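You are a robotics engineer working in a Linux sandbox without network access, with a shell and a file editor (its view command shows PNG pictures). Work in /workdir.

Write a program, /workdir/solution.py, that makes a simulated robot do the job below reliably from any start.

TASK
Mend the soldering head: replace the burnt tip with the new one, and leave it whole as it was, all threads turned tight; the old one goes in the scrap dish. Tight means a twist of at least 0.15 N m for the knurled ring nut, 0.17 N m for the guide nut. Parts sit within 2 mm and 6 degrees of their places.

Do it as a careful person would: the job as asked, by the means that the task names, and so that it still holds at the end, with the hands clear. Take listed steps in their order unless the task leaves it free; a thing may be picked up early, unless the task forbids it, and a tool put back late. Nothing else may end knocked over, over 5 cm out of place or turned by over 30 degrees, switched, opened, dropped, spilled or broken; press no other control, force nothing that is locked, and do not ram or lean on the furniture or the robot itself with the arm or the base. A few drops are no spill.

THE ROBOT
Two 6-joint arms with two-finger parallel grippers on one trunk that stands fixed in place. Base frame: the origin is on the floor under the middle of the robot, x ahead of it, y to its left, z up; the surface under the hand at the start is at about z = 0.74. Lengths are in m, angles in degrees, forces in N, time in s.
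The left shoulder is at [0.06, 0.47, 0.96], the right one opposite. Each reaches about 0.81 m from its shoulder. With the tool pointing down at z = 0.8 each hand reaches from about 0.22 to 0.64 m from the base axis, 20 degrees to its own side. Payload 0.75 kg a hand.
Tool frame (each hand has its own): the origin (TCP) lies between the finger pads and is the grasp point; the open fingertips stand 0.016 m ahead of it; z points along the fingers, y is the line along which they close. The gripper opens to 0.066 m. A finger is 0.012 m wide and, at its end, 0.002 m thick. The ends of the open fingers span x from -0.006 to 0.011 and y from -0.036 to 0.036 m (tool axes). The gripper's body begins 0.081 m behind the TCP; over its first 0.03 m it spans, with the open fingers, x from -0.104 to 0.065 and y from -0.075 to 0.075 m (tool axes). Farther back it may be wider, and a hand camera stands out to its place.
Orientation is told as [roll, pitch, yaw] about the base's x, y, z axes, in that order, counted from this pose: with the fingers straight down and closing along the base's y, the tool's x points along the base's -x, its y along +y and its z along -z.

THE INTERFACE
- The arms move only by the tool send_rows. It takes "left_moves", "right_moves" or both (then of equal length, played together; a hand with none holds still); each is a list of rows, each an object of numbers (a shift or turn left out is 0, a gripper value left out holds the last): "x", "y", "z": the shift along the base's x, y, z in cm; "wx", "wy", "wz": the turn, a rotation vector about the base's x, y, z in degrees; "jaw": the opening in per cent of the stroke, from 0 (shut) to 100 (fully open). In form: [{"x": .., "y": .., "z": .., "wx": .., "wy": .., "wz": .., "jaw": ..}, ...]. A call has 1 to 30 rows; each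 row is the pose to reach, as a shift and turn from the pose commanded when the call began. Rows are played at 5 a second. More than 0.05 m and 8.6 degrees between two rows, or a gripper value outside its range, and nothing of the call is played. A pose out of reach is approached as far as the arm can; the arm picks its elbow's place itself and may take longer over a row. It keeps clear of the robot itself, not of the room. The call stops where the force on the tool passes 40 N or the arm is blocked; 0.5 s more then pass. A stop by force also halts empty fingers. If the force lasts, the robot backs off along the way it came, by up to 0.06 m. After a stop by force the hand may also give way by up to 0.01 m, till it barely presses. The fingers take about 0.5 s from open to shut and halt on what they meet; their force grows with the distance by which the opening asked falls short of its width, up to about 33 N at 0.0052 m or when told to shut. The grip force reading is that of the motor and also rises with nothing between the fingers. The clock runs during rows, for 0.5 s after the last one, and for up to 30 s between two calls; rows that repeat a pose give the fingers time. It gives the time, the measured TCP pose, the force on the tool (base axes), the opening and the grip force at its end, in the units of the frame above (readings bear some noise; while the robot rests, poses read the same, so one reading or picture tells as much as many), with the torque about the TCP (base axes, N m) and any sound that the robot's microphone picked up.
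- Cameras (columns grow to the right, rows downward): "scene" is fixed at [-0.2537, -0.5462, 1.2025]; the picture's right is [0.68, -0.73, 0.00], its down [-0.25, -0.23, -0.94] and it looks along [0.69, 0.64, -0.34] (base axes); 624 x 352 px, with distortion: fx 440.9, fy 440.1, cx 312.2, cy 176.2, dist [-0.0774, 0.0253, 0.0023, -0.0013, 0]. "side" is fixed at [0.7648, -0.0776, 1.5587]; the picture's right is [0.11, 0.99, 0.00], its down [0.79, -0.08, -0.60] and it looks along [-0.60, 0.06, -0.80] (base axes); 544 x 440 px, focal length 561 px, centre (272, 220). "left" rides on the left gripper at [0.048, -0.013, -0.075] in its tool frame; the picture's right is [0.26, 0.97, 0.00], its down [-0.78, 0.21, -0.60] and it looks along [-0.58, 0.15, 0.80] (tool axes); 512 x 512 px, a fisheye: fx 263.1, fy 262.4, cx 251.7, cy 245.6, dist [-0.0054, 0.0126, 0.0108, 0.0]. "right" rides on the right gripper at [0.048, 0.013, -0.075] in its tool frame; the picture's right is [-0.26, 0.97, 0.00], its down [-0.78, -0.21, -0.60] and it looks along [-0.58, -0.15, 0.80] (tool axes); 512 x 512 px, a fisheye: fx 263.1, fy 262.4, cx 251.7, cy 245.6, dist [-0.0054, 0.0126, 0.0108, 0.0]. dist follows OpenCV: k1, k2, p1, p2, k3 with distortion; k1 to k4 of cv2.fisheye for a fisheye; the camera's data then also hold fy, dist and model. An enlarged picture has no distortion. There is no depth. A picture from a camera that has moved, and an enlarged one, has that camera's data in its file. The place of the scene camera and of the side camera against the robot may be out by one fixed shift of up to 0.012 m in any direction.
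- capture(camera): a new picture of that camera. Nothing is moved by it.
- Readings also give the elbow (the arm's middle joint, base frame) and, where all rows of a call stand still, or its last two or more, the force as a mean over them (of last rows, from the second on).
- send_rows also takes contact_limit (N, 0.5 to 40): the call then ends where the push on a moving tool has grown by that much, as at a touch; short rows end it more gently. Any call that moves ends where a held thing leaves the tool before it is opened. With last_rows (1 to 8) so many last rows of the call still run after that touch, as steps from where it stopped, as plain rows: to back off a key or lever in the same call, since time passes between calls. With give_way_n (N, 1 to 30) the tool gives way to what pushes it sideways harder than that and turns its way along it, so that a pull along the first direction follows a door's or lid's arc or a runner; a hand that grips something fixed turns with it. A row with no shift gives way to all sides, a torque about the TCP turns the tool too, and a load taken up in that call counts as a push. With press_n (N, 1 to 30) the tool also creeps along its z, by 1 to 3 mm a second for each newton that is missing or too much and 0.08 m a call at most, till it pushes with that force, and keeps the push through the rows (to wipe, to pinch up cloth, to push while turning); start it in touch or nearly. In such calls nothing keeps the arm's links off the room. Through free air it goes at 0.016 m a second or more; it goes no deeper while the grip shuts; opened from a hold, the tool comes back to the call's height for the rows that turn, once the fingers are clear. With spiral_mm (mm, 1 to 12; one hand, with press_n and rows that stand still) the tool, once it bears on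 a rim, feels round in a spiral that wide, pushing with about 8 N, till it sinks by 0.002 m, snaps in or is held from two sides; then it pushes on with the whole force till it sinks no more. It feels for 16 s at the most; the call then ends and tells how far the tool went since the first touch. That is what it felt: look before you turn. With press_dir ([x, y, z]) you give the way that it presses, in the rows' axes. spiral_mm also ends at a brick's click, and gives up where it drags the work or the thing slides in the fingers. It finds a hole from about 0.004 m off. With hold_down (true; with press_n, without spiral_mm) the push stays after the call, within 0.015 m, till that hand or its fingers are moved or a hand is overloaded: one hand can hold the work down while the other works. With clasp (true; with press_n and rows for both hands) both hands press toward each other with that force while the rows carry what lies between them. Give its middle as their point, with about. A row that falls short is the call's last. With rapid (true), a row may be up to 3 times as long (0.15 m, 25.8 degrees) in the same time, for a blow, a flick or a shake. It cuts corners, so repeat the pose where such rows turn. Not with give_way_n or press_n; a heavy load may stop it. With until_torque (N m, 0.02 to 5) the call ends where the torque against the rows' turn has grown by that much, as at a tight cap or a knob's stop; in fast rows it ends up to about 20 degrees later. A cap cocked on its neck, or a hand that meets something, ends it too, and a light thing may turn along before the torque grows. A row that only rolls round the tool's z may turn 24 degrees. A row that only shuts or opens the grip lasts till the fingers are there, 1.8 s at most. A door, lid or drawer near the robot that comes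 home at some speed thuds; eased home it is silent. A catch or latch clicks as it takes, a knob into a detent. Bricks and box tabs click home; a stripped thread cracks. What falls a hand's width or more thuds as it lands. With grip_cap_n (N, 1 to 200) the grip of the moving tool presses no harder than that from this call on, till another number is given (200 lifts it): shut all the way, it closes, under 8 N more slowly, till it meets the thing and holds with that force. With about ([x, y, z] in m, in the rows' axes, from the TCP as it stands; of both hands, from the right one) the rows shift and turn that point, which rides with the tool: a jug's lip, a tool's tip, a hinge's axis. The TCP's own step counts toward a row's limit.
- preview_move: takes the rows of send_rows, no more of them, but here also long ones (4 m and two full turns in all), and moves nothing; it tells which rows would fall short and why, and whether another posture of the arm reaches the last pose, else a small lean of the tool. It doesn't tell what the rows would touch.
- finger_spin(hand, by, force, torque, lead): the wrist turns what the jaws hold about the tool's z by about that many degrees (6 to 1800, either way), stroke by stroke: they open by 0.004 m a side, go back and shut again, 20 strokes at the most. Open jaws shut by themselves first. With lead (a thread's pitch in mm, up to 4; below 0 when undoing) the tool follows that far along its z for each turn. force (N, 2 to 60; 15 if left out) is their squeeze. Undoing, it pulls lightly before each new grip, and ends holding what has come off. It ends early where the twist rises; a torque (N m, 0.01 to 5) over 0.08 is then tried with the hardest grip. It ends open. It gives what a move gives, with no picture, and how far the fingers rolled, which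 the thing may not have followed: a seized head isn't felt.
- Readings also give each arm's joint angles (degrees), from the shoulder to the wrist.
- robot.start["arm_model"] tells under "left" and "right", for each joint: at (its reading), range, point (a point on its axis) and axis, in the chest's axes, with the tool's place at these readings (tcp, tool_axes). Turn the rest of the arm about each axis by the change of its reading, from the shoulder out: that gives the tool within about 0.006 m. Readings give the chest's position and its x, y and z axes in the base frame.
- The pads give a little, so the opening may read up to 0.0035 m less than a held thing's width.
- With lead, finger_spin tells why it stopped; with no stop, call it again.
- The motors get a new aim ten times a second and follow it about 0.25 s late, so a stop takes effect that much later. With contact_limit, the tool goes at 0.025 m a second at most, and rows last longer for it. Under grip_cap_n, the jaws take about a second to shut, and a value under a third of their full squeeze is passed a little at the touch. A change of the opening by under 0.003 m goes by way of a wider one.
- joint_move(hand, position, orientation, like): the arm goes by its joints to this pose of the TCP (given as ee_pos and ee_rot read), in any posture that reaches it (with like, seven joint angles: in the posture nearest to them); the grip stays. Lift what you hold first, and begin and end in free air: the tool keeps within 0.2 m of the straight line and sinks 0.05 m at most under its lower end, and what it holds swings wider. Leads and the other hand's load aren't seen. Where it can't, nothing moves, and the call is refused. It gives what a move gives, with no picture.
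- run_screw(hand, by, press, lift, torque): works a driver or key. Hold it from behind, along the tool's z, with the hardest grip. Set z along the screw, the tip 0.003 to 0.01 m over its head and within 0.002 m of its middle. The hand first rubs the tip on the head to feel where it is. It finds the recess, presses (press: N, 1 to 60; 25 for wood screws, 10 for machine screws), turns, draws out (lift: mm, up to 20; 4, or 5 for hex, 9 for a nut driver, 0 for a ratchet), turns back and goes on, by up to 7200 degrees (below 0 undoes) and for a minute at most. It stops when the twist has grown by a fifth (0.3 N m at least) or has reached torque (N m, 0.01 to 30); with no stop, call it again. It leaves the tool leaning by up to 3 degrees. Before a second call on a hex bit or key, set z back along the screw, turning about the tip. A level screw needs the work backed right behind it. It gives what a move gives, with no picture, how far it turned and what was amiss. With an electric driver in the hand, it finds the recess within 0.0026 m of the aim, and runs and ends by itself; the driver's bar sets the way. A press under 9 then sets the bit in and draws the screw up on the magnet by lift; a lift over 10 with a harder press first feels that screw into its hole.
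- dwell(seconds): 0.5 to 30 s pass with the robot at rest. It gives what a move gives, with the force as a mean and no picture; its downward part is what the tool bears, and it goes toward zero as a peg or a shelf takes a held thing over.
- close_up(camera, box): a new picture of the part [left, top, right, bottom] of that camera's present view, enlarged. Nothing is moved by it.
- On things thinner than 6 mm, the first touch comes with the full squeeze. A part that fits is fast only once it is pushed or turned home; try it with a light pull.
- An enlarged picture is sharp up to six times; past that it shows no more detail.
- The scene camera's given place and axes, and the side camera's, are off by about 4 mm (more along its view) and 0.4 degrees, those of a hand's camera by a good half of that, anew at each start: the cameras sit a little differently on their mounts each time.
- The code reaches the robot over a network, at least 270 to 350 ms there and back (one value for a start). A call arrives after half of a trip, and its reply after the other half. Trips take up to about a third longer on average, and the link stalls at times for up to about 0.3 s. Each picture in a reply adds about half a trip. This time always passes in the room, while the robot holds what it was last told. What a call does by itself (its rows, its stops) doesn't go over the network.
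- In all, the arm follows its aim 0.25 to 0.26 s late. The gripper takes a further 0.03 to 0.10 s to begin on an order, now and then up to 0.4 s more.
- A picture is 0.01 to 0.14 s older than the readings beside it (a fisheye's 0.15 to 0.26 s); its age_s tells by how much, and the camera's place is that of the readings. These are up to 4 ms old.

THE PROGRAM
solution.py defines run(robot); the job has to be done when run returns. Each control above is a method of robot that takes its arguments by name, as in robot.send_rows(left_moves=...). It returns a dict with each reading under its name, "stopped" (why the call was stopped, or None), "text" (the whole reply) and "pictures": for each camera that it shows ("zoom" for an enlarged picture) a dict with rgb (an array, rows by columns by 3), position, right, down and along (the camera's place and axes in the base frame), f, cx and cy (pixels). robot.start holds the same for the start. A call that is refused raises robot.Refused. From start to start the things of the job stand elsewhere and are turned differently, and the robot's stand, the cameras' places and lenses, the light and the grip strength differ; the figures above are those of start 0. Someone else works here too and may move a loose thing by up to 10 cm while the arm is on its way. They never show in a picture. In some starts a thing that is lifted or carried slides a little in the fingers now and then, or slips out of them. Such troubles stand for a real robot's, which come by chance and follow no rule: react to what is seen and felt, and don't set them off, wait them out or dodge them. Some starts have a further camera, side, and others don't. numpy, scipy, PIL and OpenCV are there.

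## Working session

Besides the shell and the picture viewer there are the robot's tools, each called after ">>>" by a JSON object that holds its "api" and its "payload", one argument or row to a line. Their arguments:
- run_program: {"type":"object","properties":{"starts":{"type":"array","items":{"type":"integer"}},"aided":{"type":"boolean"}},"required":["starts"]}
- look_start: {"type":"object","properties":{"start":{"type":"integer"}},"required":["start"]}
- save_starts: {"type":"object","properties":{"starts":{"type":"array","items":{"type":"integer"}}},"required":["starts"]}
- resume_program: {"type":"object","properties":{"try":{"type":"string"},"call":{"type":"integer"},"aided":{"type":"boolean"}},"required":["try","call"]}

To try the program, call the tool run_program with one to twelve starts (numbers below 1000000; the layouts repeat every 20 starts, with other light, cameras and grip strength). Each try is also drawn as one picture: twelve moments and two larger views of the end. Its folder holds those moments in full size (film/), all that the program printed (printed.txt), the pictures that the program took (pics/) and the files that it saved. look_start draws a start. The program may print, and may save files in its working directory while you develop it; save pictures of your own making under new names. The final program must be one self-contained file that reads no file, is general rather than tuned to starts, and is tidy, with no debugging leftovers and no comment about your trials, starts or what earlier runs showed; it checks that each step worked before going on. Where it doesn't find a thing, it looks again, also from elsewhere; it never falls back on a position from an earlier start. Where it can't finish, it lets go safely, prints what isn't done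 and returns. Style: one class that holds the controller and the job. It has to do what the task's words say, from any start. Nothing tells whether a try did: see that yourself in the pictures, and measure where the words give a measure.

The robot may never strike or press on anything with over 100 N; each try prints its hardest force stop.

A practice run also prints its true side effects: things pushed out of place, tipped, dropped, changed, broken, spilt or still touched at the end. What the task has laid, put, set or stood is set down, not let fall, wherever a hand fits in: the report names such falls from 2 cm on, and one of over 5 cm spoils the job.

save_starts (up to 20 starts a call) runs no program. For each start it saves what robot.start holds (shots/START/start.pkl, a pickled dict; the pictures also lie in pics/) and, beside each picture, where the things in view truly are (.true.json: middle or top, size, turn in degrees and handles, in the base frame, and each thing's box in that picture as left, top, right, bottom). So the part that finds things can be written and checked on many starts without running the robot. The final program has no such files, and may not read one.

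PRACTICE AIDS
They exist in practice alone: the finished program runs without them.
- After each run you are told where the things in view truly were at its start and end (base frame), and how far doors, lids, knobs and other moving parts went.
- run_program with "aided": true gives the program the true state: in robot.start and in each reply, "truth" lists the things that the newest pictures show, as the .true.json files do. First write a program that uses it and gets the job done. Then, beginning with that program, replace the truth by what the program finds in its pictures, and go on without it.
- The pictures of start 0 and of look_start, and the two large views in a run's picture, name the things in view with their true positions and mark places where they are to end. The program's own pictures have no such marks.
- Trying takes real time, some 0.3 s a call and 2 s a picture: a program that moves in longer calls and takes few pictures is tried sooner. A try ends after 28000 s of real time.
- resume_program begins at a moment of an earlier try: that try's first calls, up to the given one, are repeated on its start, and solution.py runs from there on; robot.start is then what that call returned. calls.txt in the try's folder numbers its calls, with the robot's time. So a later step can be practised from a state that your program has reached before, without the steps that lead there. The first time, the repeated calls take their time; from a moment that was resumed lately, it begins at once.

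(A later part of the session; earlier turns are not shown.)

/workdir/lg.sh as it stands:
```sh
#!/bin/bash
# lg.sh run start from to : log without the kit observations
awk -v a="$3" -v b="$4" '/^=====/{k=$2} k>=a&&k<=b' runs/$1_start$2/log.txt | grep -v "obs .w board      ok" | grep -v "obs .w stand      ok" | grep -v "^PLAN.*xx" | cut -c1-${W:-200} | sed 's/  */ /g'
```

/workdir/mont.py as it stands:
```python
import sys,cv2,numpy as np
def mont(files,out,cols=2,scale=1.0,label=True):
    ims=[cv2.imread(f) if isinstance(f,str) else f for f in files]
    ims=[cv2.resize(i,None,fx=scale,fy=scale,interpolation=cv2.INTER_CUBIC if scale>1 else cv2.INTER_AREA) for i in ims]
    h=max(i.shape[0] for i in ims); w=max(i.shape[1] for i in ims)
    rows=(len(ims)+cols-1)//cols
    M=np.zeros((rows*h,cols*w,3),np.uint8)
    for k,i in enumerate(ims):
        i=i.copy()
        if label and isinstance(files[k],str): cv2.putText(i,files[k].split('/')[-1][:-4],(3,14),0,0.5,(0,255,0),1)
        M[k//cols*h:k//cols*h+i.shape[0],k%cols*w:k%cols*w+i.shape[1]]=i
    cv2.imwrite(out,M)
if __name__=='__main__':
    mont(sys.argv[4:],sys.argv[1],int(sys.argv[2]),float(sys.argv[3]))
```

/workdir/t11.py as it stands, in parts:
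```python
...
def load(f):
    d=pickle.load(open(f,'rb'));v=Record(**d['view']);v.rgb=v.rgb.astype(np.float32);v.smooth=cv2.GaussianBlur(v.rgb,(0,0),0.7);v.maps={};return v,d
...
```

```bash
cd /workdir; ./lg.sh 031 23 5 6
```

```text
===== 5 take off the sleeve and the ring nut
PLAN sleeve ('left', 'lean 0') 0.0s
 125 glide l tcp [ -2.19 -4.74 940.16] z [0.04 0.31] hd -116.7 gap 33.8 F [ 2.9 -3.3 1.3] M [ 0.12 0.09 -0.01] q [ 39. 6. 106. 1. 67. -76.] g 0.0
 miss [-0.42 0.05 1.31]
 126 sweep l tcp [ 0.18 -6.45 941.22] z [-0.09 -0. ] hd -41.5 gap 33.8 F [ 1.9 -1.7 1. ] M [ 0.16 0.14 -0.01] q [ 39. 6. 105. 1. 67. -1.] g 0.1
 128 glide l tcp [ -1.18 -5.91 895.55] z [ 0.16 -0. ] hd -41.6 gap 25.9 F [-1.7 0.7 -0.7] M [-0.04 -0.14 -0.03] q [ 39. 10. 110. 1. 58. -1.] g 0.0
 miss [ 0.81 -0.57 -0.55]
 130 obs lz sleeve ok ag 0.69 n 186 sur 1.4 [-0.1 0.3 0.42 -0.02 0.07 -0.01] 0.1s [ -2.46 -4.42 852.01] z [0. 0.] yaw -41.4 TRUE[130] [ -2. -4. 852.] yaw -85.0 tilt 0
 130 settle 1.5 calls 0 [ 0.49 -0.46 -3.6 -0.04 0.07 0.15] -> [ 0.49 -0.46 -3.6 -0.04 0.07 0.15]
 131 glide l tcp [ -0.33 -6.44 872.77] z [-0.14 -0.02] hd -41.4 gap 25.9 F [ 1.8 -1. -0.4] M [ 0.14 0.07 -0.04] q [ 39. 12. 112. 1. 55. -1.] g 0.1
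 miss [0.15 0.04 0.24]
 131 settle 0.6 calls 0 [ 0.15 0.04 0.24 0.02 -0.14 -0.01] -> [ 0.15 0.04 0.24 0.02 -0.14 -0.01]
 132 gap l tcp [ 0.07 -6.75 872.76] z [ 0.08 -0.07] hd -41.3 gap 11.5 F [ 0.8 -0.8 0.1] M [-0.08 -0.13 0. ] q [ 39. 12. 112. 1. 54. -1.] g 12.1
 133 glide l tcp [ -0.39 -6.51 883.19] z [-0.13 -0.01] hd -41.3 gap 11.5 F [ 1.1 -1. -2.1] M [ 0.02 0. -0.02] q [ 39. 11. 111. 1. 57. -1.] g 12.2
 miss [ 0.49 -0.26 1.56]
 134 glide l tcp [ -0.94 -6.62 947.02] z [-0.07 0.06] hd -41.3 gap 11.5 F [-0.2 -0.4 -1.1] M [0.09 0.03 0.03] q [ 39. 6. 105. 1. 68. -1.] g 11.7
 miss [ 1.04 -0.16 0.74]
 135 glide l tcp [ -1.38 -5.97 972.26] z [-0.21 0.06] hd -41.3 gap 11.5 F [ 0.1 0.1 -0.9] M [-0.02 -0.09 -0.01] q [ 39. 4. 102. 1. 73. -1.] g 12.0
 miss [ 0.45 -0.66 0.89]
 136 sweep l tcp [-54.84 193.1 974.45] z [ 0.65 -0.07] hd -15.2 gap 11.5 F [ 0.9 0.4 -1.1] M [-0.06 -0.12 0. ] q [ 9. -22. 129. 1. 71. -5.] g 12.5
 138 glide l tcp [-53.69 193.13 809.59] z [ 0.3 -0.18] hd -14.8 gap 11.5 F [-2.2 0.3 -0.5] M [-0.06 -0.16 0.02] q [ 9. 1. 145. 1. 32. -5.] g 12.5
 miss [-1.07 -0.03 -0.81]
 139 obs lw stand NO ag 0.41 n 49 sur 1.8 [-0.25 1.04 -0.96 0.06 0.04 -0.07] 0.0s
 140 obs lz sleeve ok ag 0.64 n 259 sur 0.9 [-0.45 -0.16 0.31 -0.11 -0.16 0.01] 0.1s [-57.04 194.09 788.78] z [-0.26 0.24] yaw -14.9 TRUE[140] [-57. 194. 788.] yaw -58.0 tilt 0
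 141 settle 2.0 calls 1 [-1.04 -0. -6.78 0.24 0.25 -0.08] -> [ 0.4 0.03 -0.3 -0.09 0.13 0.03]
 142 glide l tcp [-52.67 192.99 789.73] z [ 0.29 -0.03] hd -14.9 gap 11.5 F [-4.3 -0.3 3.9] M [-0.03 -0.1 0.05] q [ 9. 6. 145. 1. 27. -5.] g 11.6
 miss [-1.69 0.12 -1.59]
 143 gap l tcp [-52.37 193.09 789.83] z [ 0.29 -0.03] hd -14.9 gap 26.4 F [-2.2 0.7 0.8] M [0.02 0.01 0.04] q [ 9. 6. 145. 1. 27. -5.] g 0.0
 144 glide l tcp [-51.35 192.42 826.23] z [ 0.68 -0.12] hd -14.8 gap 26.4 F [-1.7 -0.8 -0.1] M [ 0.01 -0.03 0.03] q [ 9. -2. 144. 1. 36. -5.] g 0.1
 miss [-1.07 0.7 -1.4 ]
 146 obs lz ring nut ok ag 0.73 n 398 sur 0.8 [-0.85 -0.64 -0.04 0.26 -0.23 0.01] 0.1s [-57.13 193.46 758.98] z [-0.24 -0.16] yaw -15.0 TRUE[146] [-57. 193. 759.] yaw 158.0 tilt 0
 147 obs lz sleeve ok ag 0.58 n 235 sur 4.2 [ 0.18 0.59 1.98 -0.31 0.62 -0.01] 0.1s [-56.5 193.87 769.24] z [0.35 0.07] yaw -15.0 TRUE[147] [-57. 194. 771.] yaw -57.0 tilt 0
MARK 6 148 t 365.5 wall 02:55:51
===== 6 scrap the burnt tip
PLAN burnt tip ('left', 'lean 35') 0.0s
 149 glide l tcp [-51. 192.93 942.97] z [ 0.97 -0.09] hd -14.6 gap 26.4 F [ 0. -0.3 -0.5] M [-0.04 0.05 0.03] q [ 9. -19. 133. 1. 64. -5.] g 0.1
 miss [-0.43 -0.33 -1.45]
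 150 sweep l tcp [ 1.73 -9.19 937.32] z [-24.71 21.79] hd -41.6 gap 26.4 F [-4.4 3. -0.2] M [-0.09 -0.16 -0.03] q [ 40. 30. 77. -0. 107. -1.] g 0.0
 152 glide l tcp [ 2.24 -9.62 912.27] z [-24.54 21.85] hd -41.7 gap 24.0 F [-1.1 0.4 0.9] M [0.08 0.08 0.05] q [ 40. 32. 79. -0. 103. -1.] g 0.0
 miss [0.47 0.5 1.56]
 154 obs lz burnt tip ok ag 0.61 n 48 sur 1.7 [ 0.4 -0.21 -0.01 -0.16 -0.14 0. ] 0.0s [ -2.48 -4.67 862. ] z [0. 0.] yaw -41.4 TRUE[154] [-57. 193. 781.] yaw -58.0 tilt 0
 154 settle 1.5 calls 0 [ 0.28 -0.01 -1.87 -0.1 0.01 0.24] -> [ 0.28 -0.01 -1.87 -0.1 0.01 0.24]
 155 glide l tcp [ 3.38 -9.42 871.27] z [-24.65 21.86] hd -41.6 gap 24.0 F [-1.8 1.9 0. ] M [-0.03 -0.1 -0.04] q [40. 35. 82. -0. 97. -1.] g 0.0
 miss [-0.58 0.08 1.55]
 155 settle 0.6 calls 0 [-0.58 0.08 1.55 -0.06 -0.08 0.15] -> [-0.58 0.08 1.55 -0.06 -0.08 0.15]
 156 gap l tcp [ 3.87 -9.52 871.96] z [-24.7 21.68] hd -41.5 gap 0.0 F [-0.7 1.4 0.7] M [-0.06 -0.04 0.01] q [40. 35. 81. 0. 97. -1.] g 25.6
 157 gap l tcp [ 3.87 -9.62 871.96] z [-24.7 21.68] hd -41.5 gap 24.0 F [-1.2 1.4 0. ] M [ 0.01 -0.01 0. ] q [40. 35. 81. 0. 97. -0.] g 0.0
!!!!! TROUBLE 157 Trouble('the fingers did not close on the burnt tip') ['<lambda>:1338', 'scrap:1231', 'carry:1184', 'take:1112']
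PLAN burnt tip ('left', 'lean 35') 0.0s
 158 glide l tcp [ 3.88 -9.59 935.7 ] z [-25.03 21.92] hd -41.3 gap 24.0 F [ 2. -0.7 -1.5] M [ 0.05 -0.01 0. ] q [ 40. 31. 76. -0. 107. -1.] g 0.1
 miss [ 0.05 -0.07 3.82]
 159 sweep l tcp [ 2.98 -9.38 936.29] z [-24.94 21.78] hd -41.2 gap 24.0 F [ 1.7 -3. 0. ] M [0.11 0.11 0.03] q [ 40. 31. 77. 0. 107. -0.] g 0.1
 161 glide l tcp [ 3.05 -9.53 913.63] z [-24.59 21.66] hd -41.5 gap 24.0 F [-0.2 -0.7 -0.4] M [0.04 0.09 0.01] q [ 40. 32. 79. -0. 103. -1.] g 0.2
 miss [-0.26 0.19 0.21]
 163 obs lz burnt tip ok ag 0.63 n 47 sur 0.8 [ 0.1 -0.15 -0.03 -0.06 -0.08 0. ] 0.0s [ -2.5 -4.8 861.99] z [0. 0.] yaw -41.4 TRUE[163] [-57. 193. 781.] yaw -58.0 tilt 0
 163 settle 1.5 calls 0 [-0.85 0.09 -2.93 0.04 0.1 0.02] -> [-0.85 0.09 -2.93 0.04 0.1 0.02]
 164 glide l tcp [ 2.32 -9.41 873.15] z [-24.56 21.71] hd -41.7 gap 24.0 F [-4. 3.9 -1.2] M [-0.1 -0.17 0. ] q [40. 35. 82. -0. 97. -1.] g 0.1
 miss [ 0.44 -0.05 -0.31]
 164 settle 0.6 calls 0 [ 0.44 -0.05 -0.31 0.14 0.01 0.19] -> [ 0.44 -0.05 -0.31 0.14 0.01 0.19]
 165 gap l tcp [ 2.62 -9.71 873.14] z [-24.56 21.58] hd -41.7 gap 0.0 F [-0.3 1.1 -0.1] M [0.05 0.05 0. ] q [40. 35. 82. 0. 97. -1.] g 26.3
 166 gap l tcp [ 2.32 -9.51 874.05] z [-24.62 21.64] hd -41.7 gap 24.0 F [-4.4 3.7 -0.3] M [-0.07 -0.15 -0.01] q [40. 35. 82. 0. 97. -1.] g 0.0
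!!!!! TROUBLE 166 Trouble('the fingers did not close on the burnt tip') ['<lambda>:1338', 'scrap:1231', 'carry:1184', 'take:1112']
PLAN burnt tip ('left', 'lean 35') 0.0s
 167 glide l tcp [ 2.02 -9.36 938.26] z [-24.58 21.56] hd -41.5 gap 24.0 F [ 2.8 -2.2 0.1] M [0.11 0.03 0.02] q [ 40. 30. 77. 0. 106. -1.] g 0.1
 miss [ 0.29 -0.14 1.36]
 168 sweep l tcp [ 2.22 -9.47 939.77] z [-24.67 21.71] hd -41.6 gap 24.0 F [-3.7 3.8 -0.6] M [-0.09 -0.13 -0.03] q [ 40. 30. 77. -0. 107. -1.] g 0.1
 170 glide l tcp [ 3.5 -10.26 913.12] z [-24.61 21.73] hd -41.6 gap 24.0 F [-0.1 -0.8 -0.6] M [-0.05 0.05 0.01] q [ 40. 32. 79. -0. 103. -1.] g 0.1
 miss [-0.72 0.78 0.71]
 172 obs lz burnt tip ok ag 0.64 n 48 sur 1.1 [ 0.14 -0.16 -0.02 -0.15 -0.07 0. ] 0.0s [ -2.5 -4.9 861.99] z [0. 0.] yaw -41.4 TRUE[172] [-57. 193. 781.] yaw -58.0 tilt 0
 172 settle 1.5 calls 0 [-1.15 0.32 -2.28 -0.05 0.04 0.1 ] -> [-1.15 0.32 -2.28 -0.05 0.04 0.1 ]
 173 glide l tcp [ 2.17 -9.59 872.2 ] z [-24.88 21.72] hd -41.4 gap 24.0 F [-3.2 2.9 -0.7] M [-0.01 -0.04 -0.01] q [40. 35. 82. 0. 97. -0.] g 0.0
 miss [0.65 0.02 0.6 ]
 175 settle 0.6 calls 2 [ 0.65 0.02 0.6 -0.05 -0.22 -0.16] -> [-0.18 0.44 1.05 0.09 0.06 -0.1 ]
 176 gap l tcp [ 2.47 -9.69 872.5 ] z [-24.75 21.74] hd -41.4 gap 0.0 F [-1.3 1.1 -1.4] M [-0.08 -0.15 -0.01] q [40. 35. 82. 0. 97. -0.] g 26.0
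 177 gap l tcp [ 2.56 -9.89 872.59] z [-24.72 21.65] hd -41.5 gap 24.0 F [ 0.7 -0.1 -0.5] M [ 0.11 0.04 -0.03] q [40. 35. 82. 0. 97. -0.] g 0.0
!!!!! TROUBLE 177 Trouble('the fingers did not close on the burnt tip') ['<lambda>:1338', 'scrap:1231', 'carry:1184', 'take:1112']
```

```bash
cd /workdir; ls runs/031_start23/d01[3-5]*; python mont.py v/a.png 3 1 runs/031_start23/d0130* runs/031_start23/d0140* runs/031_start23/d0147* runs/031_start23/d0154* runs/031_start0/d01[3-4]*z.jpg | tail -1; ./lg.sh 031 25 5 5 | head -30;  ./lg.sh 031 28 8 8 | head -30; ./lg.sh 031 27 3 3 | head -30
```

```text
runs/031_start23/d0130_lz.jpg
runs/031_start23/d0137_lw.jpg
runs/031_start23/d0139_lw.jpg
runs/031_start23/d0140_lz.jpg
runs/031_start23/d0145_lw.jpg
runs/031_start23/d0146_lz.jpg
runs/031_start23/d0147_lz.jpg
runs/031_start23/d0151_lw.jpg
runs/031_start23/d0153_lw.jpg
runs/031_start23/d0154_lz.jpg
===== 5 take off the sleeve and the ring nut
PLAN sleeve ('left', 'lean 0') 0.0s
 150 glide l tcp [ -1.74 -0.22 936.44] z [ 0.09 -0.03] hd -150.0 gap 33.8 F [ 2.6 -2. -0.5] M [0.05 0.02 0. ] q [ 47. 31. 68. 4. 79. -101.] g 0.1
 miss [ 0.33 -1.13 5.31]
 151 sweep l tcp [ -0.19 -3.46 941.63] z [-0.09 0.18] hd -45.7 gap 33.8 F [ 2.9 -3.7 1.2] M [ 0.15 0.09 -0.02] q [47. 32. 66. 4. 81. 4.] g 0.1
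 153 glide l tcp [ 0.12 -3.28 897.24] z [ 0.18 -0.05] hd -45.4 gap 25.8 F [ 2.2 -3.5 1.5] M [ 0.17 0.09 -0.02] q [47. 34. 71. 4. 73. 4.] g 0.0
 miss [-0.49 0.14 -2.24]
 155 obs lz sleeve ok ag 0.74 n 184 sur 1.1 [ 0.03 0.17 0.37 -0.13 0.07 -0.01] 0.1s [ -2.31 -1.06 852.01] z [0. 0.] yaw -45.4 TRUE[155] [ -2. -1. 852.] yaw -91.0 tilt 0
 156 settle 1.5 calls 1 [-0.35 -0.1 -5.04 -0.02 0.25 -0. ] -> [ 0.02 -0.41 -0.68 -0.03 0.14 0.02]
 157 glide l tcp [ 0.28 -3.42 873.43] z [0.05 0.19] hd -45.2 gap 25.8 F [ 3.1 -4.1 0.4] M [ 0.14 0.1 -0.04] q [47. 35. 73. 4. 70. 4.] g 0.0
 miss [-0.49 0.18 -0.41]
 157 settle 0.6 calls 0 [-0.49 0.18 -0.41 -0.19 0.05 -0.21] -> [-0.49 0.18 -0.41 -0.19 0.05 -0.21]
 158 gap l tcp [ 0.09 -3.31 873.33] z [-0.02 0.26] hd -45.2 gap 11.5 F [ 3.3 -3.2 0.7] M [0.1 0.02 0. ] q [47. 35. 73. 4. 70. 4.] g 12.6
 159 glide l tcp [ -0.63 -2.65 883.43] z [-0.28 0.42] hd -45.2 gap 11.3 F [ 1.8 -2.1 0.2] M [ 0.18 0.04 -0.03] q [47. 35. 72. 4. 72. 4.] g 9.2
 miss [ 0.77 -0.68 1.9 ]
 STOP 160 send_rows stopped in row 10 (left hand): the held thing left the tool; the commanded pose is now the measured one
!!!!! TROUBLE 160 Trouble('the sleeve left the fingers') ['<lambda>:1337', 'shelve:1200', 'carry:1184', 'take:1124', 'glide:1448', 'glide:815', 'follow:1452', 'follow:798', 'send:1456', 'send:780', 'l
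PLAN sleeve ('left', 'lean 0') 0.0s
 162 sweep l tcp [ -0.08 -2.81 940.19] z [-0.19 0.39] hd -45.2 gap 0.0 F [ 6.3 -6.4 0.9] M [ 0.18 0.07 -0.01] q [47. 32. 66. 4. 81. 4.] g 9.6
 164 glide l tcp [ -0.76 -3.1 965.05] z [-0.26 0.19] hd -45.3 gap 26.0 F [-2.1 2.9 -2.4] M [-0.09 -0.14 0.03] q [47. 31. 62. 4. 85. 4.] g 0.0
 miss [ 1.05 -0.12 1.15]
 166 obs lz sleeve NO ag 0.04 n 259 sur 1.2 [-0.14 -0.43 -0.17 -0.02 -0.69 0.09] 0.1s [ -1.9 -1.06 923.21] z [ 0.09 -0.21] yaw -45.3 TRUE[166] [ -2. -1. 852.] yaw -78.0 tilt 0
!!!!! TROUBLE 166 Trouble('the sleeve is not where it was') ['<lambda>:1337', 'shelve:1200', 'carry:1184', 'take:1108', 'reach_round:1094']
PLAN sleeve ('left', 'lean 0') 0.0s
 167 sweep l tcp [ -0.24 -3.31 946.27] z [-0.19 0.09] hd -45.2 gap 26.0 F [ 2. -2.7 1.7] M [0.11 0.08 0.01] q [47. 32. 65. 4. 82. 4.] g 0.1
 169 glide l tcp [ -0.36 -2.17 965.17] z [-0.1 0.21] hd -45.3 gap 26.0 F [-1.9 2.6 -2.1] M [-0.07 -0.11 0. ] q [47. 31. 62. 4. 85. 4.] g 0.1
 miss [ 0.6 -1.15 1.03]
 171 obs lz sleeve NO ag 0.04 n 260 sur 1.3 [-0.3 -0.31 -0.2 0.25 -0.61 0.08] 0.1s [ -1.93 -1.13 923.21] z [ 0.09 -0.21] yaw -45.3 TRUE[171] [ -2. -1. 852.] yaw -78.0 tilt 0
!!!!! TROUBLE 171 Trouble('the sleeve is not where it was') ['<lambda>:1337', 'shelve:1200', 'carry:1184', 'take:1108', 'reach_round:1094']
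===== 8 fit the sleeve and the ring nut
PLAN sleeve ('left', 'lean 0') 0.0s
 231 glide l tcp [ 0.87 -4.55 944.25] z [ 7.87 -8.55] hd -45.1 gap 23.6 F [-1.7 2.4 -1.5] M [ 0.04 -0.07 0.01] q [48. 11. 99. 2. 58. 5.] g 0.2
 miss [ 0.89 -1. -2.02]
 232 sweep l tcp [-51.44 190.51 945.12] z [ 0.47 -0.63] hd -30.2 gap 23.6 F [ 1.2 -1.5 1. ] M [0.08 0.13 0.01] q [ 29. -12. 126. 3. 65. 1.] g 0.0
 234 glide l tcp [-50.92 190.1 813.27] z [ 0.16 -0.27] hd -30.2 gap 25.6 F [ 2.6 -2.1 -0.9] M [ 0.04 0.06 -0.06] q [ 29. 6. 137. 2. 37. 1.] g 0.0
 miss [-1.63 1.16 -1.11]
 236 obs lz sleeve ok ag 0.80 n 243 sur 1.3 [-0.52 0.06 0.55 0.13 -0.09 0. ] 0.1s [-55.32 192.82 769.24] z [0.16 0.01] yaw -30.1 TRUE[236] [-56. 193. 769.] yaw -72.0 tilt 0
 237 settle 1.5 calls 1 [-1.83 1.32 -3.78 0.22 0.37 0.25] -> [-0.66 -0.08 -0.97 0.21 0.23 0. ]
 238 glide l tcp [-51.45 191.12 790.47] z [ 0.01 -0.11] hd -30.1 gap 25.6 F [ 1.5 -0.2 -3.1] M [ 0.03 0.02 -0.02] q [ 29. 10. 137. 2. 32. 1.] g 0.1
 miss [-1.24 0.24 -0.24]
 239 settle 0.6 calls 1 [-1.24 0.24 -0.24 0.1 0.17 -0. ] -> [ 0.17 0.1 -0.33 0.22 -0.25 -0.01]
 240 gap l tcp [-52.78 191.27 790.66] z [-0.41 -0.23] hd -30.3 gap 11.6 F [ 1.1 -0.6 0.2] M [ 0. -0.04 -0.08] q [ 29. 10. 137. 3. 32. -0.] g 9.1
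 241 glide l tcp [-52.1 190.73 804.46] z [-0.03 -0.2 ] hd -30.0 gap 11.6 F [ 1.6 -0.6 -0.6] M [ 0.05 0.13 -0.03] q [ 29. 8. 137. 3. 35. 1.] g 9.0
 miss [-0.74 0.54 -1.8 ]
 STOP 242 send_rows stopped in row 4 (left hand): the held thing left the tool; the commanded pose is now the measured one
!!!!! TROUBLE 242 Trouble('the sleeve left the fingers') ['<lambda>:1340', 'fit:1214', 'carry:1184', 'take:1124', 'glide:1448', 'glide:815', 'follow:1452', 'follow:798', 'send:1456', 'send:780', 'lose
PLAN sleeve ('left', 'lean 0') 0.0s
 244 glide l tcp [-53.38 193.21 941.89] z [-0.02 -0.16] hd -30.3 gap 0.0 F [-1.3 -0.3 -0.2] M [0.07 0. 0.01] q [ 29. -12. 126. 2. 65. 0.] g 25.8
 miss [ 1.15 -0.55 -0.98]
 245 sweep l tcp [-51.85 193.58 940.32] z [-0.06 0.2 ] hd -30.4 gap 0.0 F [ 1.8 -1.4 -1.2] M [-0.06 -0.07 0.01] q [ 29. -11. 126. 2. 65. 0.] g 25.8
 247 glide l tcp [-52.24 193.82 835.87] z [0.19 0.04] hd -30.3 gap 26.0 F [-1.4 0.5 -0.1] M [-0.04 -0.04 -0.01] q [ 29. 2. 136. 2. 42. 1.] g 0.0
 miss [ 0.33 -1.41 0.03]
 249 obs lz sleeve NO ag 0.06 n 260 sur 2.8 [ 0.46 -1.22 -0.53 -1.29 -2.26 0.21] 0.1s [-54.43 193.93 792.88] z [-0.19 0.02] yaw -30.1 TRUE[249] [-57. 192. 769.] yaw -68.0 tilt 0
!!!!! TROUBLE 249 Trouble('the sleeve is not where it was') ['<lambda>:1340', 'fit:1214', 'carry:1184', 'take:1108', 'reach_round:1094']
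PLAN sleeve ('left', 'lean 0') 0.0s
 250 glide l tcp [-51.64 193.15 940.52] z [0.1 0.13] hd -30.0 gap 26.0 F [ 0.5 -0.5 -2.2] M [ 0.07 0.01 -0.04] q [ 29. -11. 126. 2. 65. 1.] g 0.1
 miss [-0.52 0.54 0.42]
 251 sweep l tcp [-52.13 192.34 940.92] z [0.28 0.04] hd -30.3 gap 26.0 F [ 1.3 -0.9 -1.8] M [ 0. -0.16 -0.03] q [ 29. -11. 126. 2. 65. 1.] g 0.0
 253 glide l tcp [-52.62 192.69 836.3 ] z [0.19 0.03] hd -29.9 gap 26.0 F [-1.4 1.2 -0.6] M [ 0.07 0.04 -0.01] q [ 29. 2. 136. 2. 42. 1.] g 0.1
===== 3 take off the wire guide
PLAN wire guide ('left', 'lean 0') 0.0s
 70 glide l tcp [-57.06 143.92 942.11] z [ 0.66 -0.06] hd -30.4 gap 32.3 F [ 1.1 -0.2 0. ] M [0.13 0.1 0.01] q [ 27. -4. 118. -3. 65. -3.] g 0.1
 miss [ 0.45 -0.42 -1.08]
 71 sweep l tcp [ -1.79 -55.52 940.52] z [-0.18 0.01] hd -89.9 gap 32.3 F [ 1.2 -2.3 1.9] M [0.06 0.13 0.03] q [ 46. 26. 77. -3. 77. -44.] g 0.0
 73 glide l tcp [ -1.64 -55.11 906.31] z [-0.11 0.18] hd -89.8 gap 32.3 F [-0.9 0.4 -0.7] M [-0.03 0. 0.02] q [ 46. 28. 81. -2. 71. -44.] g 0.1
 miss [-0.34 -0.23 0.69]
 75 obs lz wire guide ok ag 0.69 n 602 sur 4.1 [ 0.18 -0.21 0.56 0.32 -0.06 1.13] 0.1s [ -1.74 -71.49 865.03] z [0. 0.] yaw 0.2 TRUE[75] [ -2. -44. 878.] yaw -89.0 tilt 0
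 75 settle 1.5 calls 0 [ 0.31 -0.25 -2.13 -0.15 -0.09 0.08] -> [ 0.31 -0.25 -2.13 -0.15 -0.09 0.08]
 76 glide l tcp [ -0.83 -55.81 867.11] z [0.03 0.11] hd -89.8 gap 32.3 F [ 1.8 -1.9 0.2] M [0.07 0.16 0. ] q [ 46. 31. 84. -3. 65. -44.] g 0.1
 miss [-0.97 0.3 0.92]
 77 settle 0.6 calls 1 [-0.97 0.3 0.92 -0.11 0.03 0.02] -> [-0.55 0.22 1.01 -0.11 -0.07 0.02]
 78 gap l tcp [ -1.73 -55.63 866.54] z [-0.17 0.11] hd -89.8 gap 17.3 F [ 1.9 -1.1 1.2] M [-0.07 -0.12 -0.03] q [ 46. 31. 84. -2. 65. -44.] g 33.1
 79 glide l tcp [ -1.49 -55.59 871.76] z [-0.48 0.39] hd -89.9 gap 17.3 F [ 2.7 -2.8 -1.8] M [-0.04 0.01 0.02] q [ 46. 30. 83. -2. 67. -44.] g 32.9
 miss [-0.18 -0.09 6.78]
 80 glide l tcp [ -2.36 -55.18 893.11] z [-0.52 0.46] hd -89.9 gap 17.3 F [ 1.6 -1.9 -0.5] M [-0.05 0.04 0.01] q [ 46. 29. 81. -2. 70. -44.] g 33.2
 miss [ 0.69 -0.51 3.42]
 81 glide l tcp [ -3.01 -54.47 951.72] z [-0.59 0.69] hd -90.2 gap 17.3 F [ 2.2 -2. -0.5] M [0.04 0.11 0.05] q [ 46. 26. 75. -2. 80. -44.] g 33.0
 miss [ 0.66 -0.75 0.96]
 82 sweep l tcp [ -0.44 165.98 953.52] z [ 0.33 -0.11] hd -90.1 gap 17.3 F [ 0.3 -0.4 -0.4] M [-0.07 -0.07 0.01] q [ 20. 3. 107. -2. 69. -71.] g 33.8
 STOP 84 send_rows stopped in row 13 (left hand): the held thing left the tool; the commanded pose is now the measured one
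!!!!! TROUBLE 84 Trouble('the wire guide left the fingers') ['<lambda>:1335', 'shelve:1200', 'carry:1191', 'put:1170', 'glide:1448', 'glide:815', 'follow:1452', 'follow:798', 'send:1456', 'send:780', 
PLAN wire guide ('left', 'lean 0') 0.0s
 86 glide l tcp [ 0.78 166.86 941.81] z [0.24 0.01] hd -89.8 gap 0.0 F [2.9 0. 0. ] M [-0.01 0.13 0.03] q [ 20. 4. 108. -3. 67. -70.] g 23.8
 miss [ 0.5 0.78 -0.88]
 87 sweep l tcp [ 0.79 166.88 941. ] z [ 0.45 -0.09] hd -89.8 gap 0.0 F [ 0.6 -0.2 -1.7] M [-0.12 -0.12 0.03] q [ 20. 4. 109. -3. 66. -70.] g 23.9
 89 glide l tcp [ 2.1 167.64 822.55] z [ 0.45 -0.1 ] hd -89.5 gap 32.0 F [-0.7 -0.4 -0.8] M [ 0. -0.04 -0.01] q [ 20. 16. 118. -3. 45. -70.] g 0.1
 miss [-0.71 -0.25 -1.48]
 91 obs lz wire guide NO ag 0.41 n 613 sur 2.5 [-0.72 -0.88 -0.73 -0.56 -1.62 -0.44] 0.1s [ 1.55 151.46 778.9 ] z [-0.34 0. ] yaw 0.0 TRUE[91] [ 1. 181. 781.] yaw -90.0 tilt 0
!!!!! TROUBLE 91 Trouble('the wire guide is not where it was') ['<lambda>:1335', 'shelve:1200', 'carry:1184', 'take:1108', 'reach_round:1094']
```

View /workdir/v/a.png

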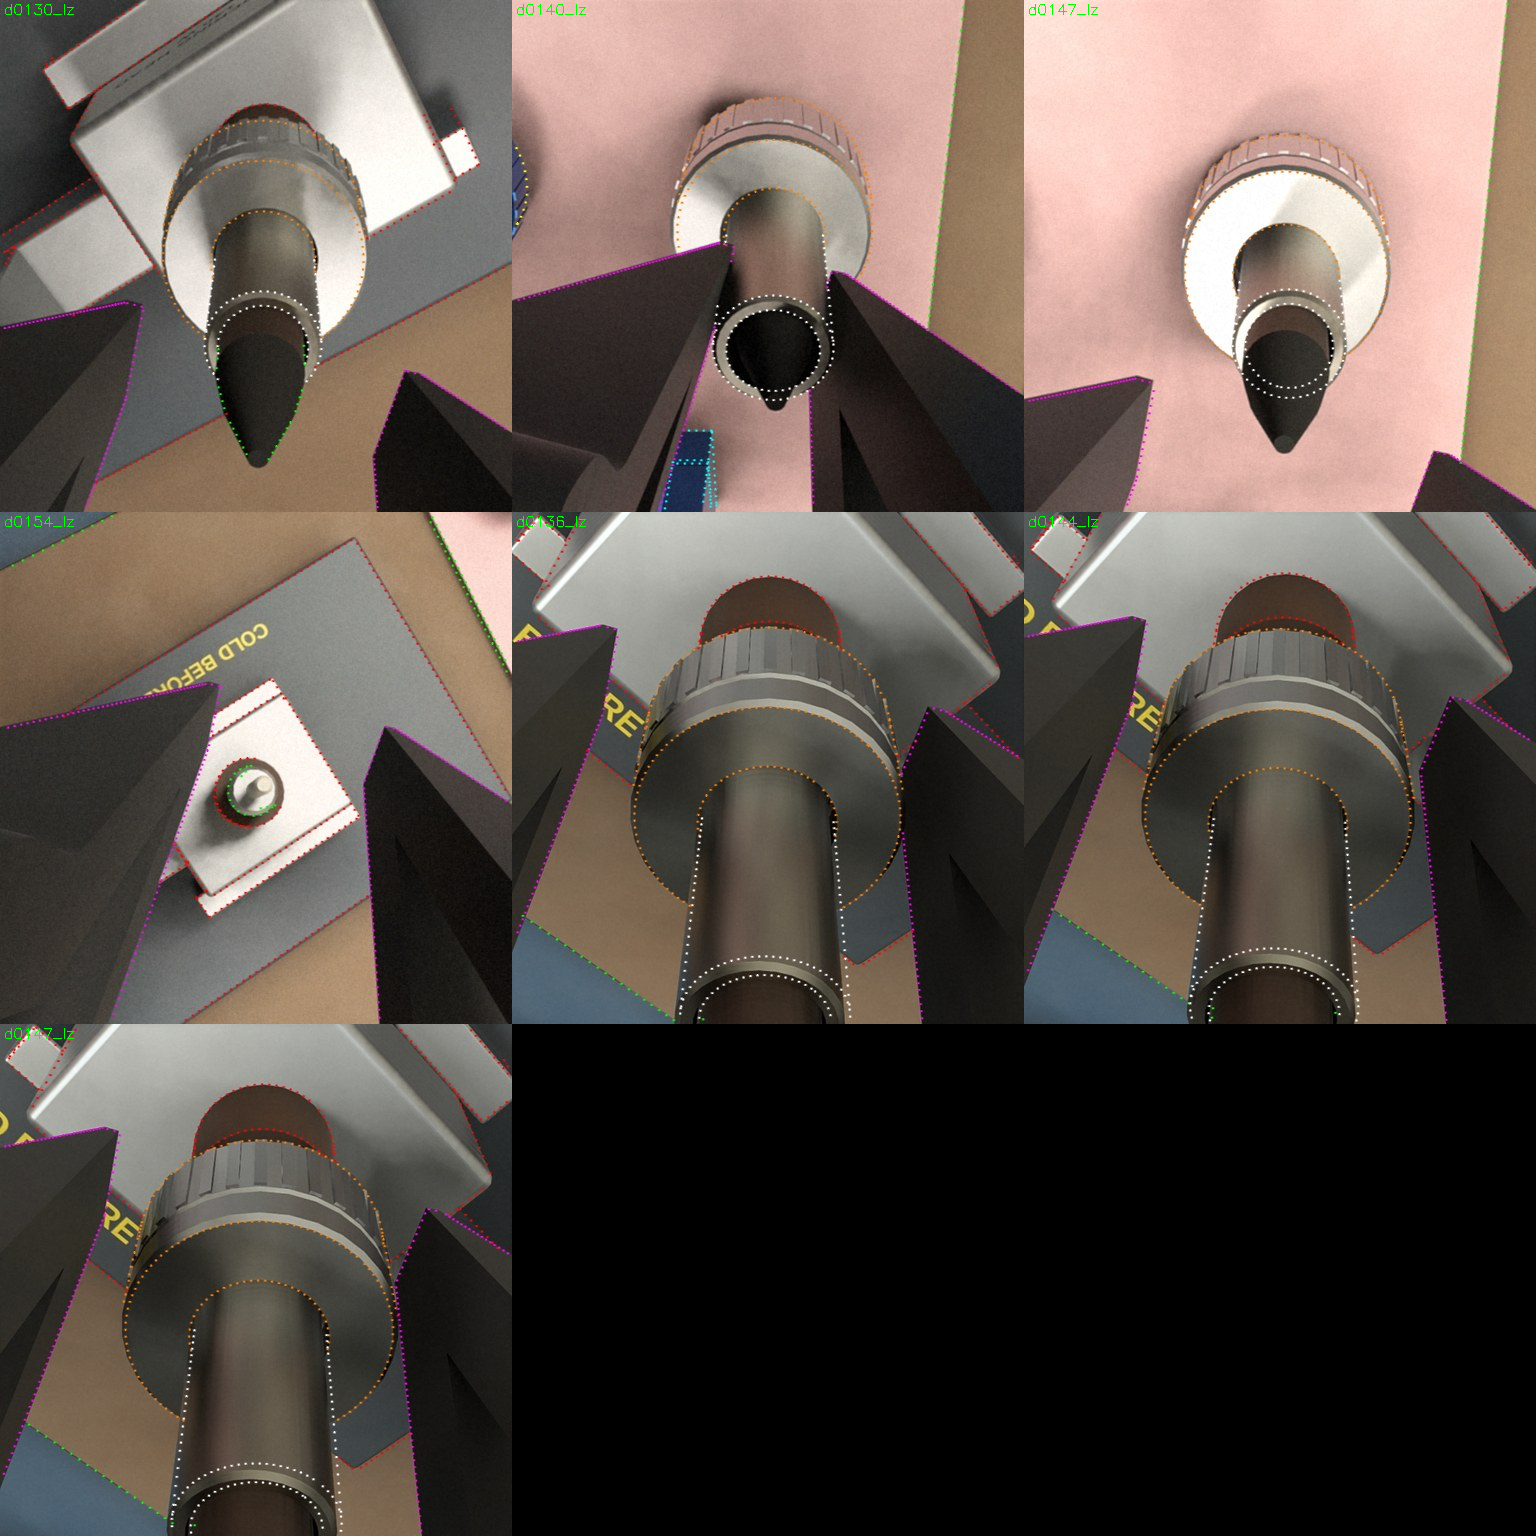

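```bash
cd /workdir; cat > t15.py <<'E'
import pickle,glob,sys,numpy as np
for run,lo,hi in (('031_start23',126,150),('030_start0',140,185),('030_start6',130,175)):
    print(run)
    for f in sorted(glob.glob(f'runs/{run}/v0*.pkl')):
        n=int(f[-8:-4])
        if lo<=n<=hi:
            d=pickle.load(open(f,'rb'));t=d['truth']
            print(n,d['gaps'][d['arm']].round(1),*[f"| {k[-6:]} [{t[k]['n']}] {np.round(np.array(t[k]['centre'])*1000)} y{t[k]['yaw']} t{t[k]['tilt']}" for k in ('burnt tip','tip sleeve','knurled ring nut')])
E
python t15.py; for s in 0 6; do ./lg.sh 030 $s 5 5 | grep -E "gap|glide" | head -9; done
```

```text
031_start23
127 25.9 | nt tip [129] [347. 236. 862.] y-87.0 t0 | sleeve [129] [348. 236. 852.] y-85.0 t0 | ng nut [129] [347. 236. 837.] y132.0 t0
129 25.9 | nt tip [130] [347. 236. 862.] y-87.0 t0 | sleeve [130] [348. 236. 852.] y-85.0 t0 | ng nut [130] [347. 236. 837.] y132.0 t0
130 11.5 | nt tip [137] [292. 434. 952.] y-58.0 t3 | sleeve [137] [292. 434. 953.] y-58.0 t1 | ng nut [137] [293. 433. 934.] y158.0 t1
137 11.5 | nt tip [139] [293. 434. 787.] y-58.0 t3 | sleeve [139] [293. 434. 788.] y-58.0 t0 | ng nut [139] [293. 433. 769.] y159.0 t0
139 11.5 | nt tip [140] [293. 434. 787.] y-58.0 t3 | sleeve [140] [293. 434. 788.] y-58.0 t0 | ng nut [140] [293. 433. 769.] y159.0 t0
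140 26.4 | nt tip [145] [293. 433. 781.] y-58.0 t0 | sleeve [145] [293. 434. 771.] y-57.0 t0 | ng nut [145] [293. 433. 759.] y158.0 t0
145 26.4 | nt tip [146] [293. 433. 781.] y-58.0 t0 | sleeve [146] [293. 434. 771.] y-57.0 t0 | ng nut [146] [293. 433. 759.] y158.0 t0
146 26.4 | nt tip [147] [293. 433. 781.] y-58.0 t0 | sleeve [147] [293. 434. 771.] y-57.0 t0 | ng nut [147] [293. 433. 759.] y158.0 t0
147 26.4 | nt tip [147] [293. 433. 781.] y-58.0 t0 | sleeve [147] [293. 434. 771.] y-57.0 t0 | ng nut [147] [293. 433. 759.] y158.0 t0
030_start0
141 33.9 | nt tip [142] [350.  40. 862.] y-90.0 t0 | sleeve [142] [349.  40. 852.] y-90.0 t0 | ng nut [142] [349.  39. 837.] y103.0 t0
142 33.9 | nt tip [142] [350.  40. 862.] y-90.0 t0 | sleeve [142] [349.  40. 852.] y-90.0 t0 | ng nut [142] [349.  39. 837.] y103.0 t0
145 25.9 | nt tip [147] [350.  40. 862.] y-90.0 t0 | sleeve [147] [349.  40. 852.] y-90.0 t0 | ng nut [147] [349.  39. 837.] y103.0 t0
147 25.9 | nt tip [148] [350.  40. 862.] y-90.0 t0 | sleeve [148] [349.  40. 852.] y-90.0 t0 | ng nut [148] [349.  39. 837.] y103.0 t0
148 10.9 | nt tip [155] [291. 234. 961.] y-77.0 t2 | sleeve [155] [291. 234. 951.] y-77.0 t3 | ng nut [155] [292. 233. 932.] y116.0 t3
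155 10.9 | nt tip [157] [293. 233. 798.] y-77.0 t2 | sleeve [157] [294. 233. 788.] y-77.0 t3 | ng nut [157] [294. 232. 769.] y116.0 t3
157 10.9 | nt tip [158] [293. 233. 798.] y-77.0 t2 | sleeve [158] [294. 233. 788.] y-77.0 t3 | ng nut [158] [294. 232. 769.] y116.0 t3
158 25.9 | nt tip [164] [294. 232. 781.] y-77.0 t0 | sleeve [164] [294. 232. 771.] y-77.0 t0 | ng nut [164] [293. 233. 759.] y116.0 t0
164 25.9 | nt tip [165] [294. 232. 781.] y-77.0 t0 | sleeve [165] [294. 232. 771.] y-77.0 t0 | ng nut [165] [293. 233. 759.] y116.0 t0
165 25.9 | nt tip [166] [294. 232. 781.] y-77.0 t0 | sleeve [166] [294. 232. 771.] y-77.0 t0 | ng nut [166] [293. 233. 759.] y116.0 t0
166 25.9 | nt tip [166] [294. 232. 781.] y-77.0 t0 | sleeve [166] [294. 232. 771.] y-77.0 t0 | ng nut [166] [293. 233. 759.] y116.0 t0
171 23.7 | nt tip [173] [294. 232. 781.] y-77.0 t0 | sleeve [173] [294. 232. 771.] y-77.0 t0 | ng nut [173] [293. 233. 759.] y116.0 t0
173 23.7 | nt tip [174] [294. 232. 781.] y-77.0 t0 | sleeve [174] [294. 232. 771.] y-77.0 t0 | ng nut [174] [293. 233. 759.] y116.0 t0
174 24.0 | nt tip [181] [294. 232. 781.] y-77.0 t0 | sleeve [181] [294. 232. 771.] y-77.0 t0 | ng nut [181] [293. 233. 759.] y116.0 t0
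181 24.0 | nt tip [183] [294. 232. 781.] y-77.0 t0 | sleeve [183] [294. 232. 771.] y-77.0 t0 | ng nut [183] [293. 233. 759.] y116.0 t0
183 24.0 | nt tip [184] [294. 232. 781.] y-77.0 t0 | sleeve [184] [294. 232. 771.] y-77.0 t0 | ng nut [184] [293. 233. 759.] y116.0 t0
184 24.0 | nt tip [192] [294. 232. 781.] y-77.0 t0 | sleeve [192] [294. 232. 771.] y-77.0 t0 | ng nut [192] [293. 233. 759.] y116.0 t0
030_start6
131 25.9 | nt tip [132] [396. 185. 862.] y-90.0 t0 | sleeve [132] [396. 185. 852.] y-90.0 t0 | ng nut [132] [396. 186. 837.] y127.0 t0
132 11.2 | nt tip [139] [342. 385. 950.] y-61.0 t3 | sleeve [139] [342. 385. 953.] y-61.0 t1 | ng nut [139] [342. 385. 934.] y156.0 t1
139 11.2 | nt tip [141] [342. 383. 786.] y-61.0 t3 | sleeve [141] [342. 383. 789.] y-61.0 t1 | ng nut [141] [342. 383. 770.] y156.0 t1
141 11.2 | nt tip [142] [342. 383. 786.] y-61.0 t3 | sleeve [142] [342. 383. 789.] y-61.0 t1 | ng nut [142] [342. 383. 770.] y156.0 t1
142 26.2 | nt tip [148] [343. 383. 781.] y-60.0 t0 | sleeve [148] [343. 383. 771.] y-60.0 t0 | ng nut [148] [343. 383. 759.] y156.0 t0
148 26.2 | nt tip [149] [343. 383. 781.] y-60.0 t0 | sleeve [149] [343. 383. 771.] y-60.0 t0 | ng nut [149] [343. 383. 759.] y156.0 t0
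149 26.2 | nt tip [150] [343. 383. 781.] y-60.0 t0 | sleeve [150] [343. 383. 771.] y-60.0 t0 | ng nut [150] [343. 383. 759.] y156.0 t0
150 26.2 | nt tip [150] [343. 383. 781.] y-60.0 t0 | sleeve [150] [343. 383. 771.] y-60.0 t0 | ng nut [150] [343. 383. 759.] y156.0 t0
153 24.5 | nt tip [155] [343. 383. 781.] y-60.0 t0 | sleeve [155] [343. 383. 771.] y-60.0 t0 | ng nut [155] [343. 383. 759.] y156.0 t0
155 24.5 | nt tip [156] [343. 383. 781.] y-60.0 t0 | sleeve [156] [343. 383. 771.] y-60.0 t0 | ng nut [156] [343. 383. 759.] y156.0 t0
156 24.1 | nt tip [162] [343. 383. 781.] y-60.0 t0 | sleeve [162] [343. 383. 771.] y-60.0 t0 | ng nut [162] [343. 383. 759.] y156.0 t0
162 24.1 | nt tip [164] [343. 383. 781.] y-60.0 t0 | sleeve [164] [343. 383. 771.] y-60.0 t0 | ng nut [164] [343. 383. 759.] y156.0 t0
164 24.1 | nt tip [165] [343. 383. 781.] y-60.0 t0 | sleeve [165] [343. 383. 771.] y-60.0 t0 | ng nut [165] [343. 383. 759.] y156.0 t0
165 24.1 | nt tip [171] [343. 383. 781.] y-60.0 t0 | sleeve [171] [343. 383. 771.] y-60.0 t0 | ng nut [171] [343. 383. 759.] y156.0 t0
171 24.1 | nt tip [173] [343. 383. 781.] y-60.0 t0 | sleeve [173] [343. 383. 771.] y-60.0 t0 | ng nut [173] [343. 383. 759.] y156.0 t0
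173 24.1 | nt tip [174] [343. 383. 781.] y-60.0 t0 | sleeve [174] [343. 383. 771.] y-60.0 t0 | ng nut [174] [343. 383. 759.] y156.0 t0
174 24.1 | nt tip [179] [343. 383. 781.] y-60.0 t0 | sleeve [179] [343. 383. 771.] y-60.0 t0 | ng nut [179] [343. 383. 759.] y156.0 t0
 144 sweep l tcp [ 0.79 -3.74 940.01] z [-0.05 0.11] hd -59.9 gap 33.9 F [ 2.5 -5.1 1.4] M [0.13 0.03 0. ] q [56. 36. 59. -1. 86. -7.]
 146 sweep l tcp [ 0.51 -2.8 897.18] z [-0.02 -0.01] hd -59.9 gap 25.9 F [-2.9 3.1 -1.1] M [-0.17 -0.05 -0.01] q [56. 38. 65. -1. 78. -7.]
 151 gap l tcp [ 1.02 -3.98 873.36] z [ 0.15 -0.21] hd -59.8 gap 10.9 F [ 2.8 -3.5 1.5] M [ 0.11 0.15 -0.02] q [56. 39. 67. -1. 74. -7.]
 152 glide l tcp [ 1.27 -3.87 879.75] z [-0.09 0.23] hd -59.8 gap 10.9 F [ 3.1 -5.8 -1.2] M [0.14 0.04 0.01] q [56. 39. 66. -1. 76. -7.]
 153 glide l tcp [ 0.34 -2.4 939.58] z [-0.42 0.61] hd -60.0 gap 10.9 F [-1.2 0.6 -3.7] M [-0.11 -0.13 0. ] q [56. 36. 59. -1. 86. -7.]
 154 sweep l tcp [-56.44 191.71 972.46] z [ 0.2 -0.22] hd -45.2 gap 10.9 F [-0.3 -0.2 -2.4] M [-0.12 -0.14 0. ] q [ 46. -2. 110. -1. 73. -3.]
 156 sweep l tcp [-53.79 191.65 809.84] z [ 0.49 -0.57] hd -45.1 gap 10.9 F [-0.6 0.3 -2.2] M [-0.1 -0.1 0.02] q [ 45. 15. 124. -1. 41. -3.]
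 160 glide l tcp [-53.67 190.42 792.25] z [-0.55 1.03] hd -44.9 gap 10.9 F [-0.6 -0.2 6.9] M [0.05 0.09 0.01] q [ 46. 19. 122. -1. 40. -2.]
 161 glide l tcp [-53.56 190.33 792.25] z [-0.42 0.88] hd -44.7 gap 10.9 F [-4.3 3.2 5.8] M [-0.04 -0.06 -0.03] q [ 46. 19. 122. -1. 40. -2.]
 128 sweep l tcp [ -2.45 -7.5 940.73] z [ 0.14 -0.06] hd -43.9 gap 33.9 F [ 2.7 -3.1 0.8] M [ 0.14 0.1 -0.05] q [40. 18. 88. 1. 72. -4.]
 130 sweep l tcp [ -2.5 -6.63 894.9 ] z [ 0.03 -0.1 ] hd -43.8 gap 25.9 F [-2.8 1.7 -0.8] M [-0.08 -0.12 -0.04] q [40. 21. 93. 2. 64. -4.]
 135 gap l tcp [ -2.42 -6.67 872.58] z [-0.02 0.19] hd -43.8 gap 11.2 F [1.1 0.3 0.1] M [-0.07 -0.11 -0.04] q [40. 23. 94. 1. 61. -4.]
 136 glide l tcp [ -2.08 -7. 882.93] z [-0.23 0.27] hd -44.0 gap 11.2 F [ 3. -3.1 -1.5] M [0.06 0.11 0.06] q [40. 23. 93. 1. 63. -4.]
 137 glide l tcp [ -1.79 -6.82 945.33] z [-0.09 0.27] hd -43.8 gap 11.2 F [ 4.3 -3. -1.2] M [-0.05 0. 0.05] q [40. 18. 87. 1. 73. -4.]
 138 sweep l tcp [-55.09 194.32 974.68] z [0.5 0.02] hd -14.8 gap 11.2 F [ 1.3 -0.4 -1.2] M [-0.03 0.02 0.01] q [ 16. -10. 118. 1. 70. 1.]
 140 sweep l tcp [-55.2 192.37 809.57] z [ 0.04 -0.02] hd -15.0 gap 11.2 F [-0.2 0.1 -1.7] M [-0.05 -0.11 0.01] q [ 17. 9. 133. 2. 36. 2.]
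 144 glide l tcp [-54.53 193.06 790.94] z [0.24 0.28] hd -15.0 gap 11.2 F [-4.3 1.1 13.2] M [ 0.07 0.29 -0.02] q [ 17. 13. 133. 1. 33. 2.]
 145 glide l tcp [-53.84 192.73 790.92] z [0.53 0.2 ] hd -15.0 gap 11.2 F [-8. 0.9 16. ] M [ 0. 0.07 -0.01] q [ 17. 13. 133. 1. 32. 2.]
```

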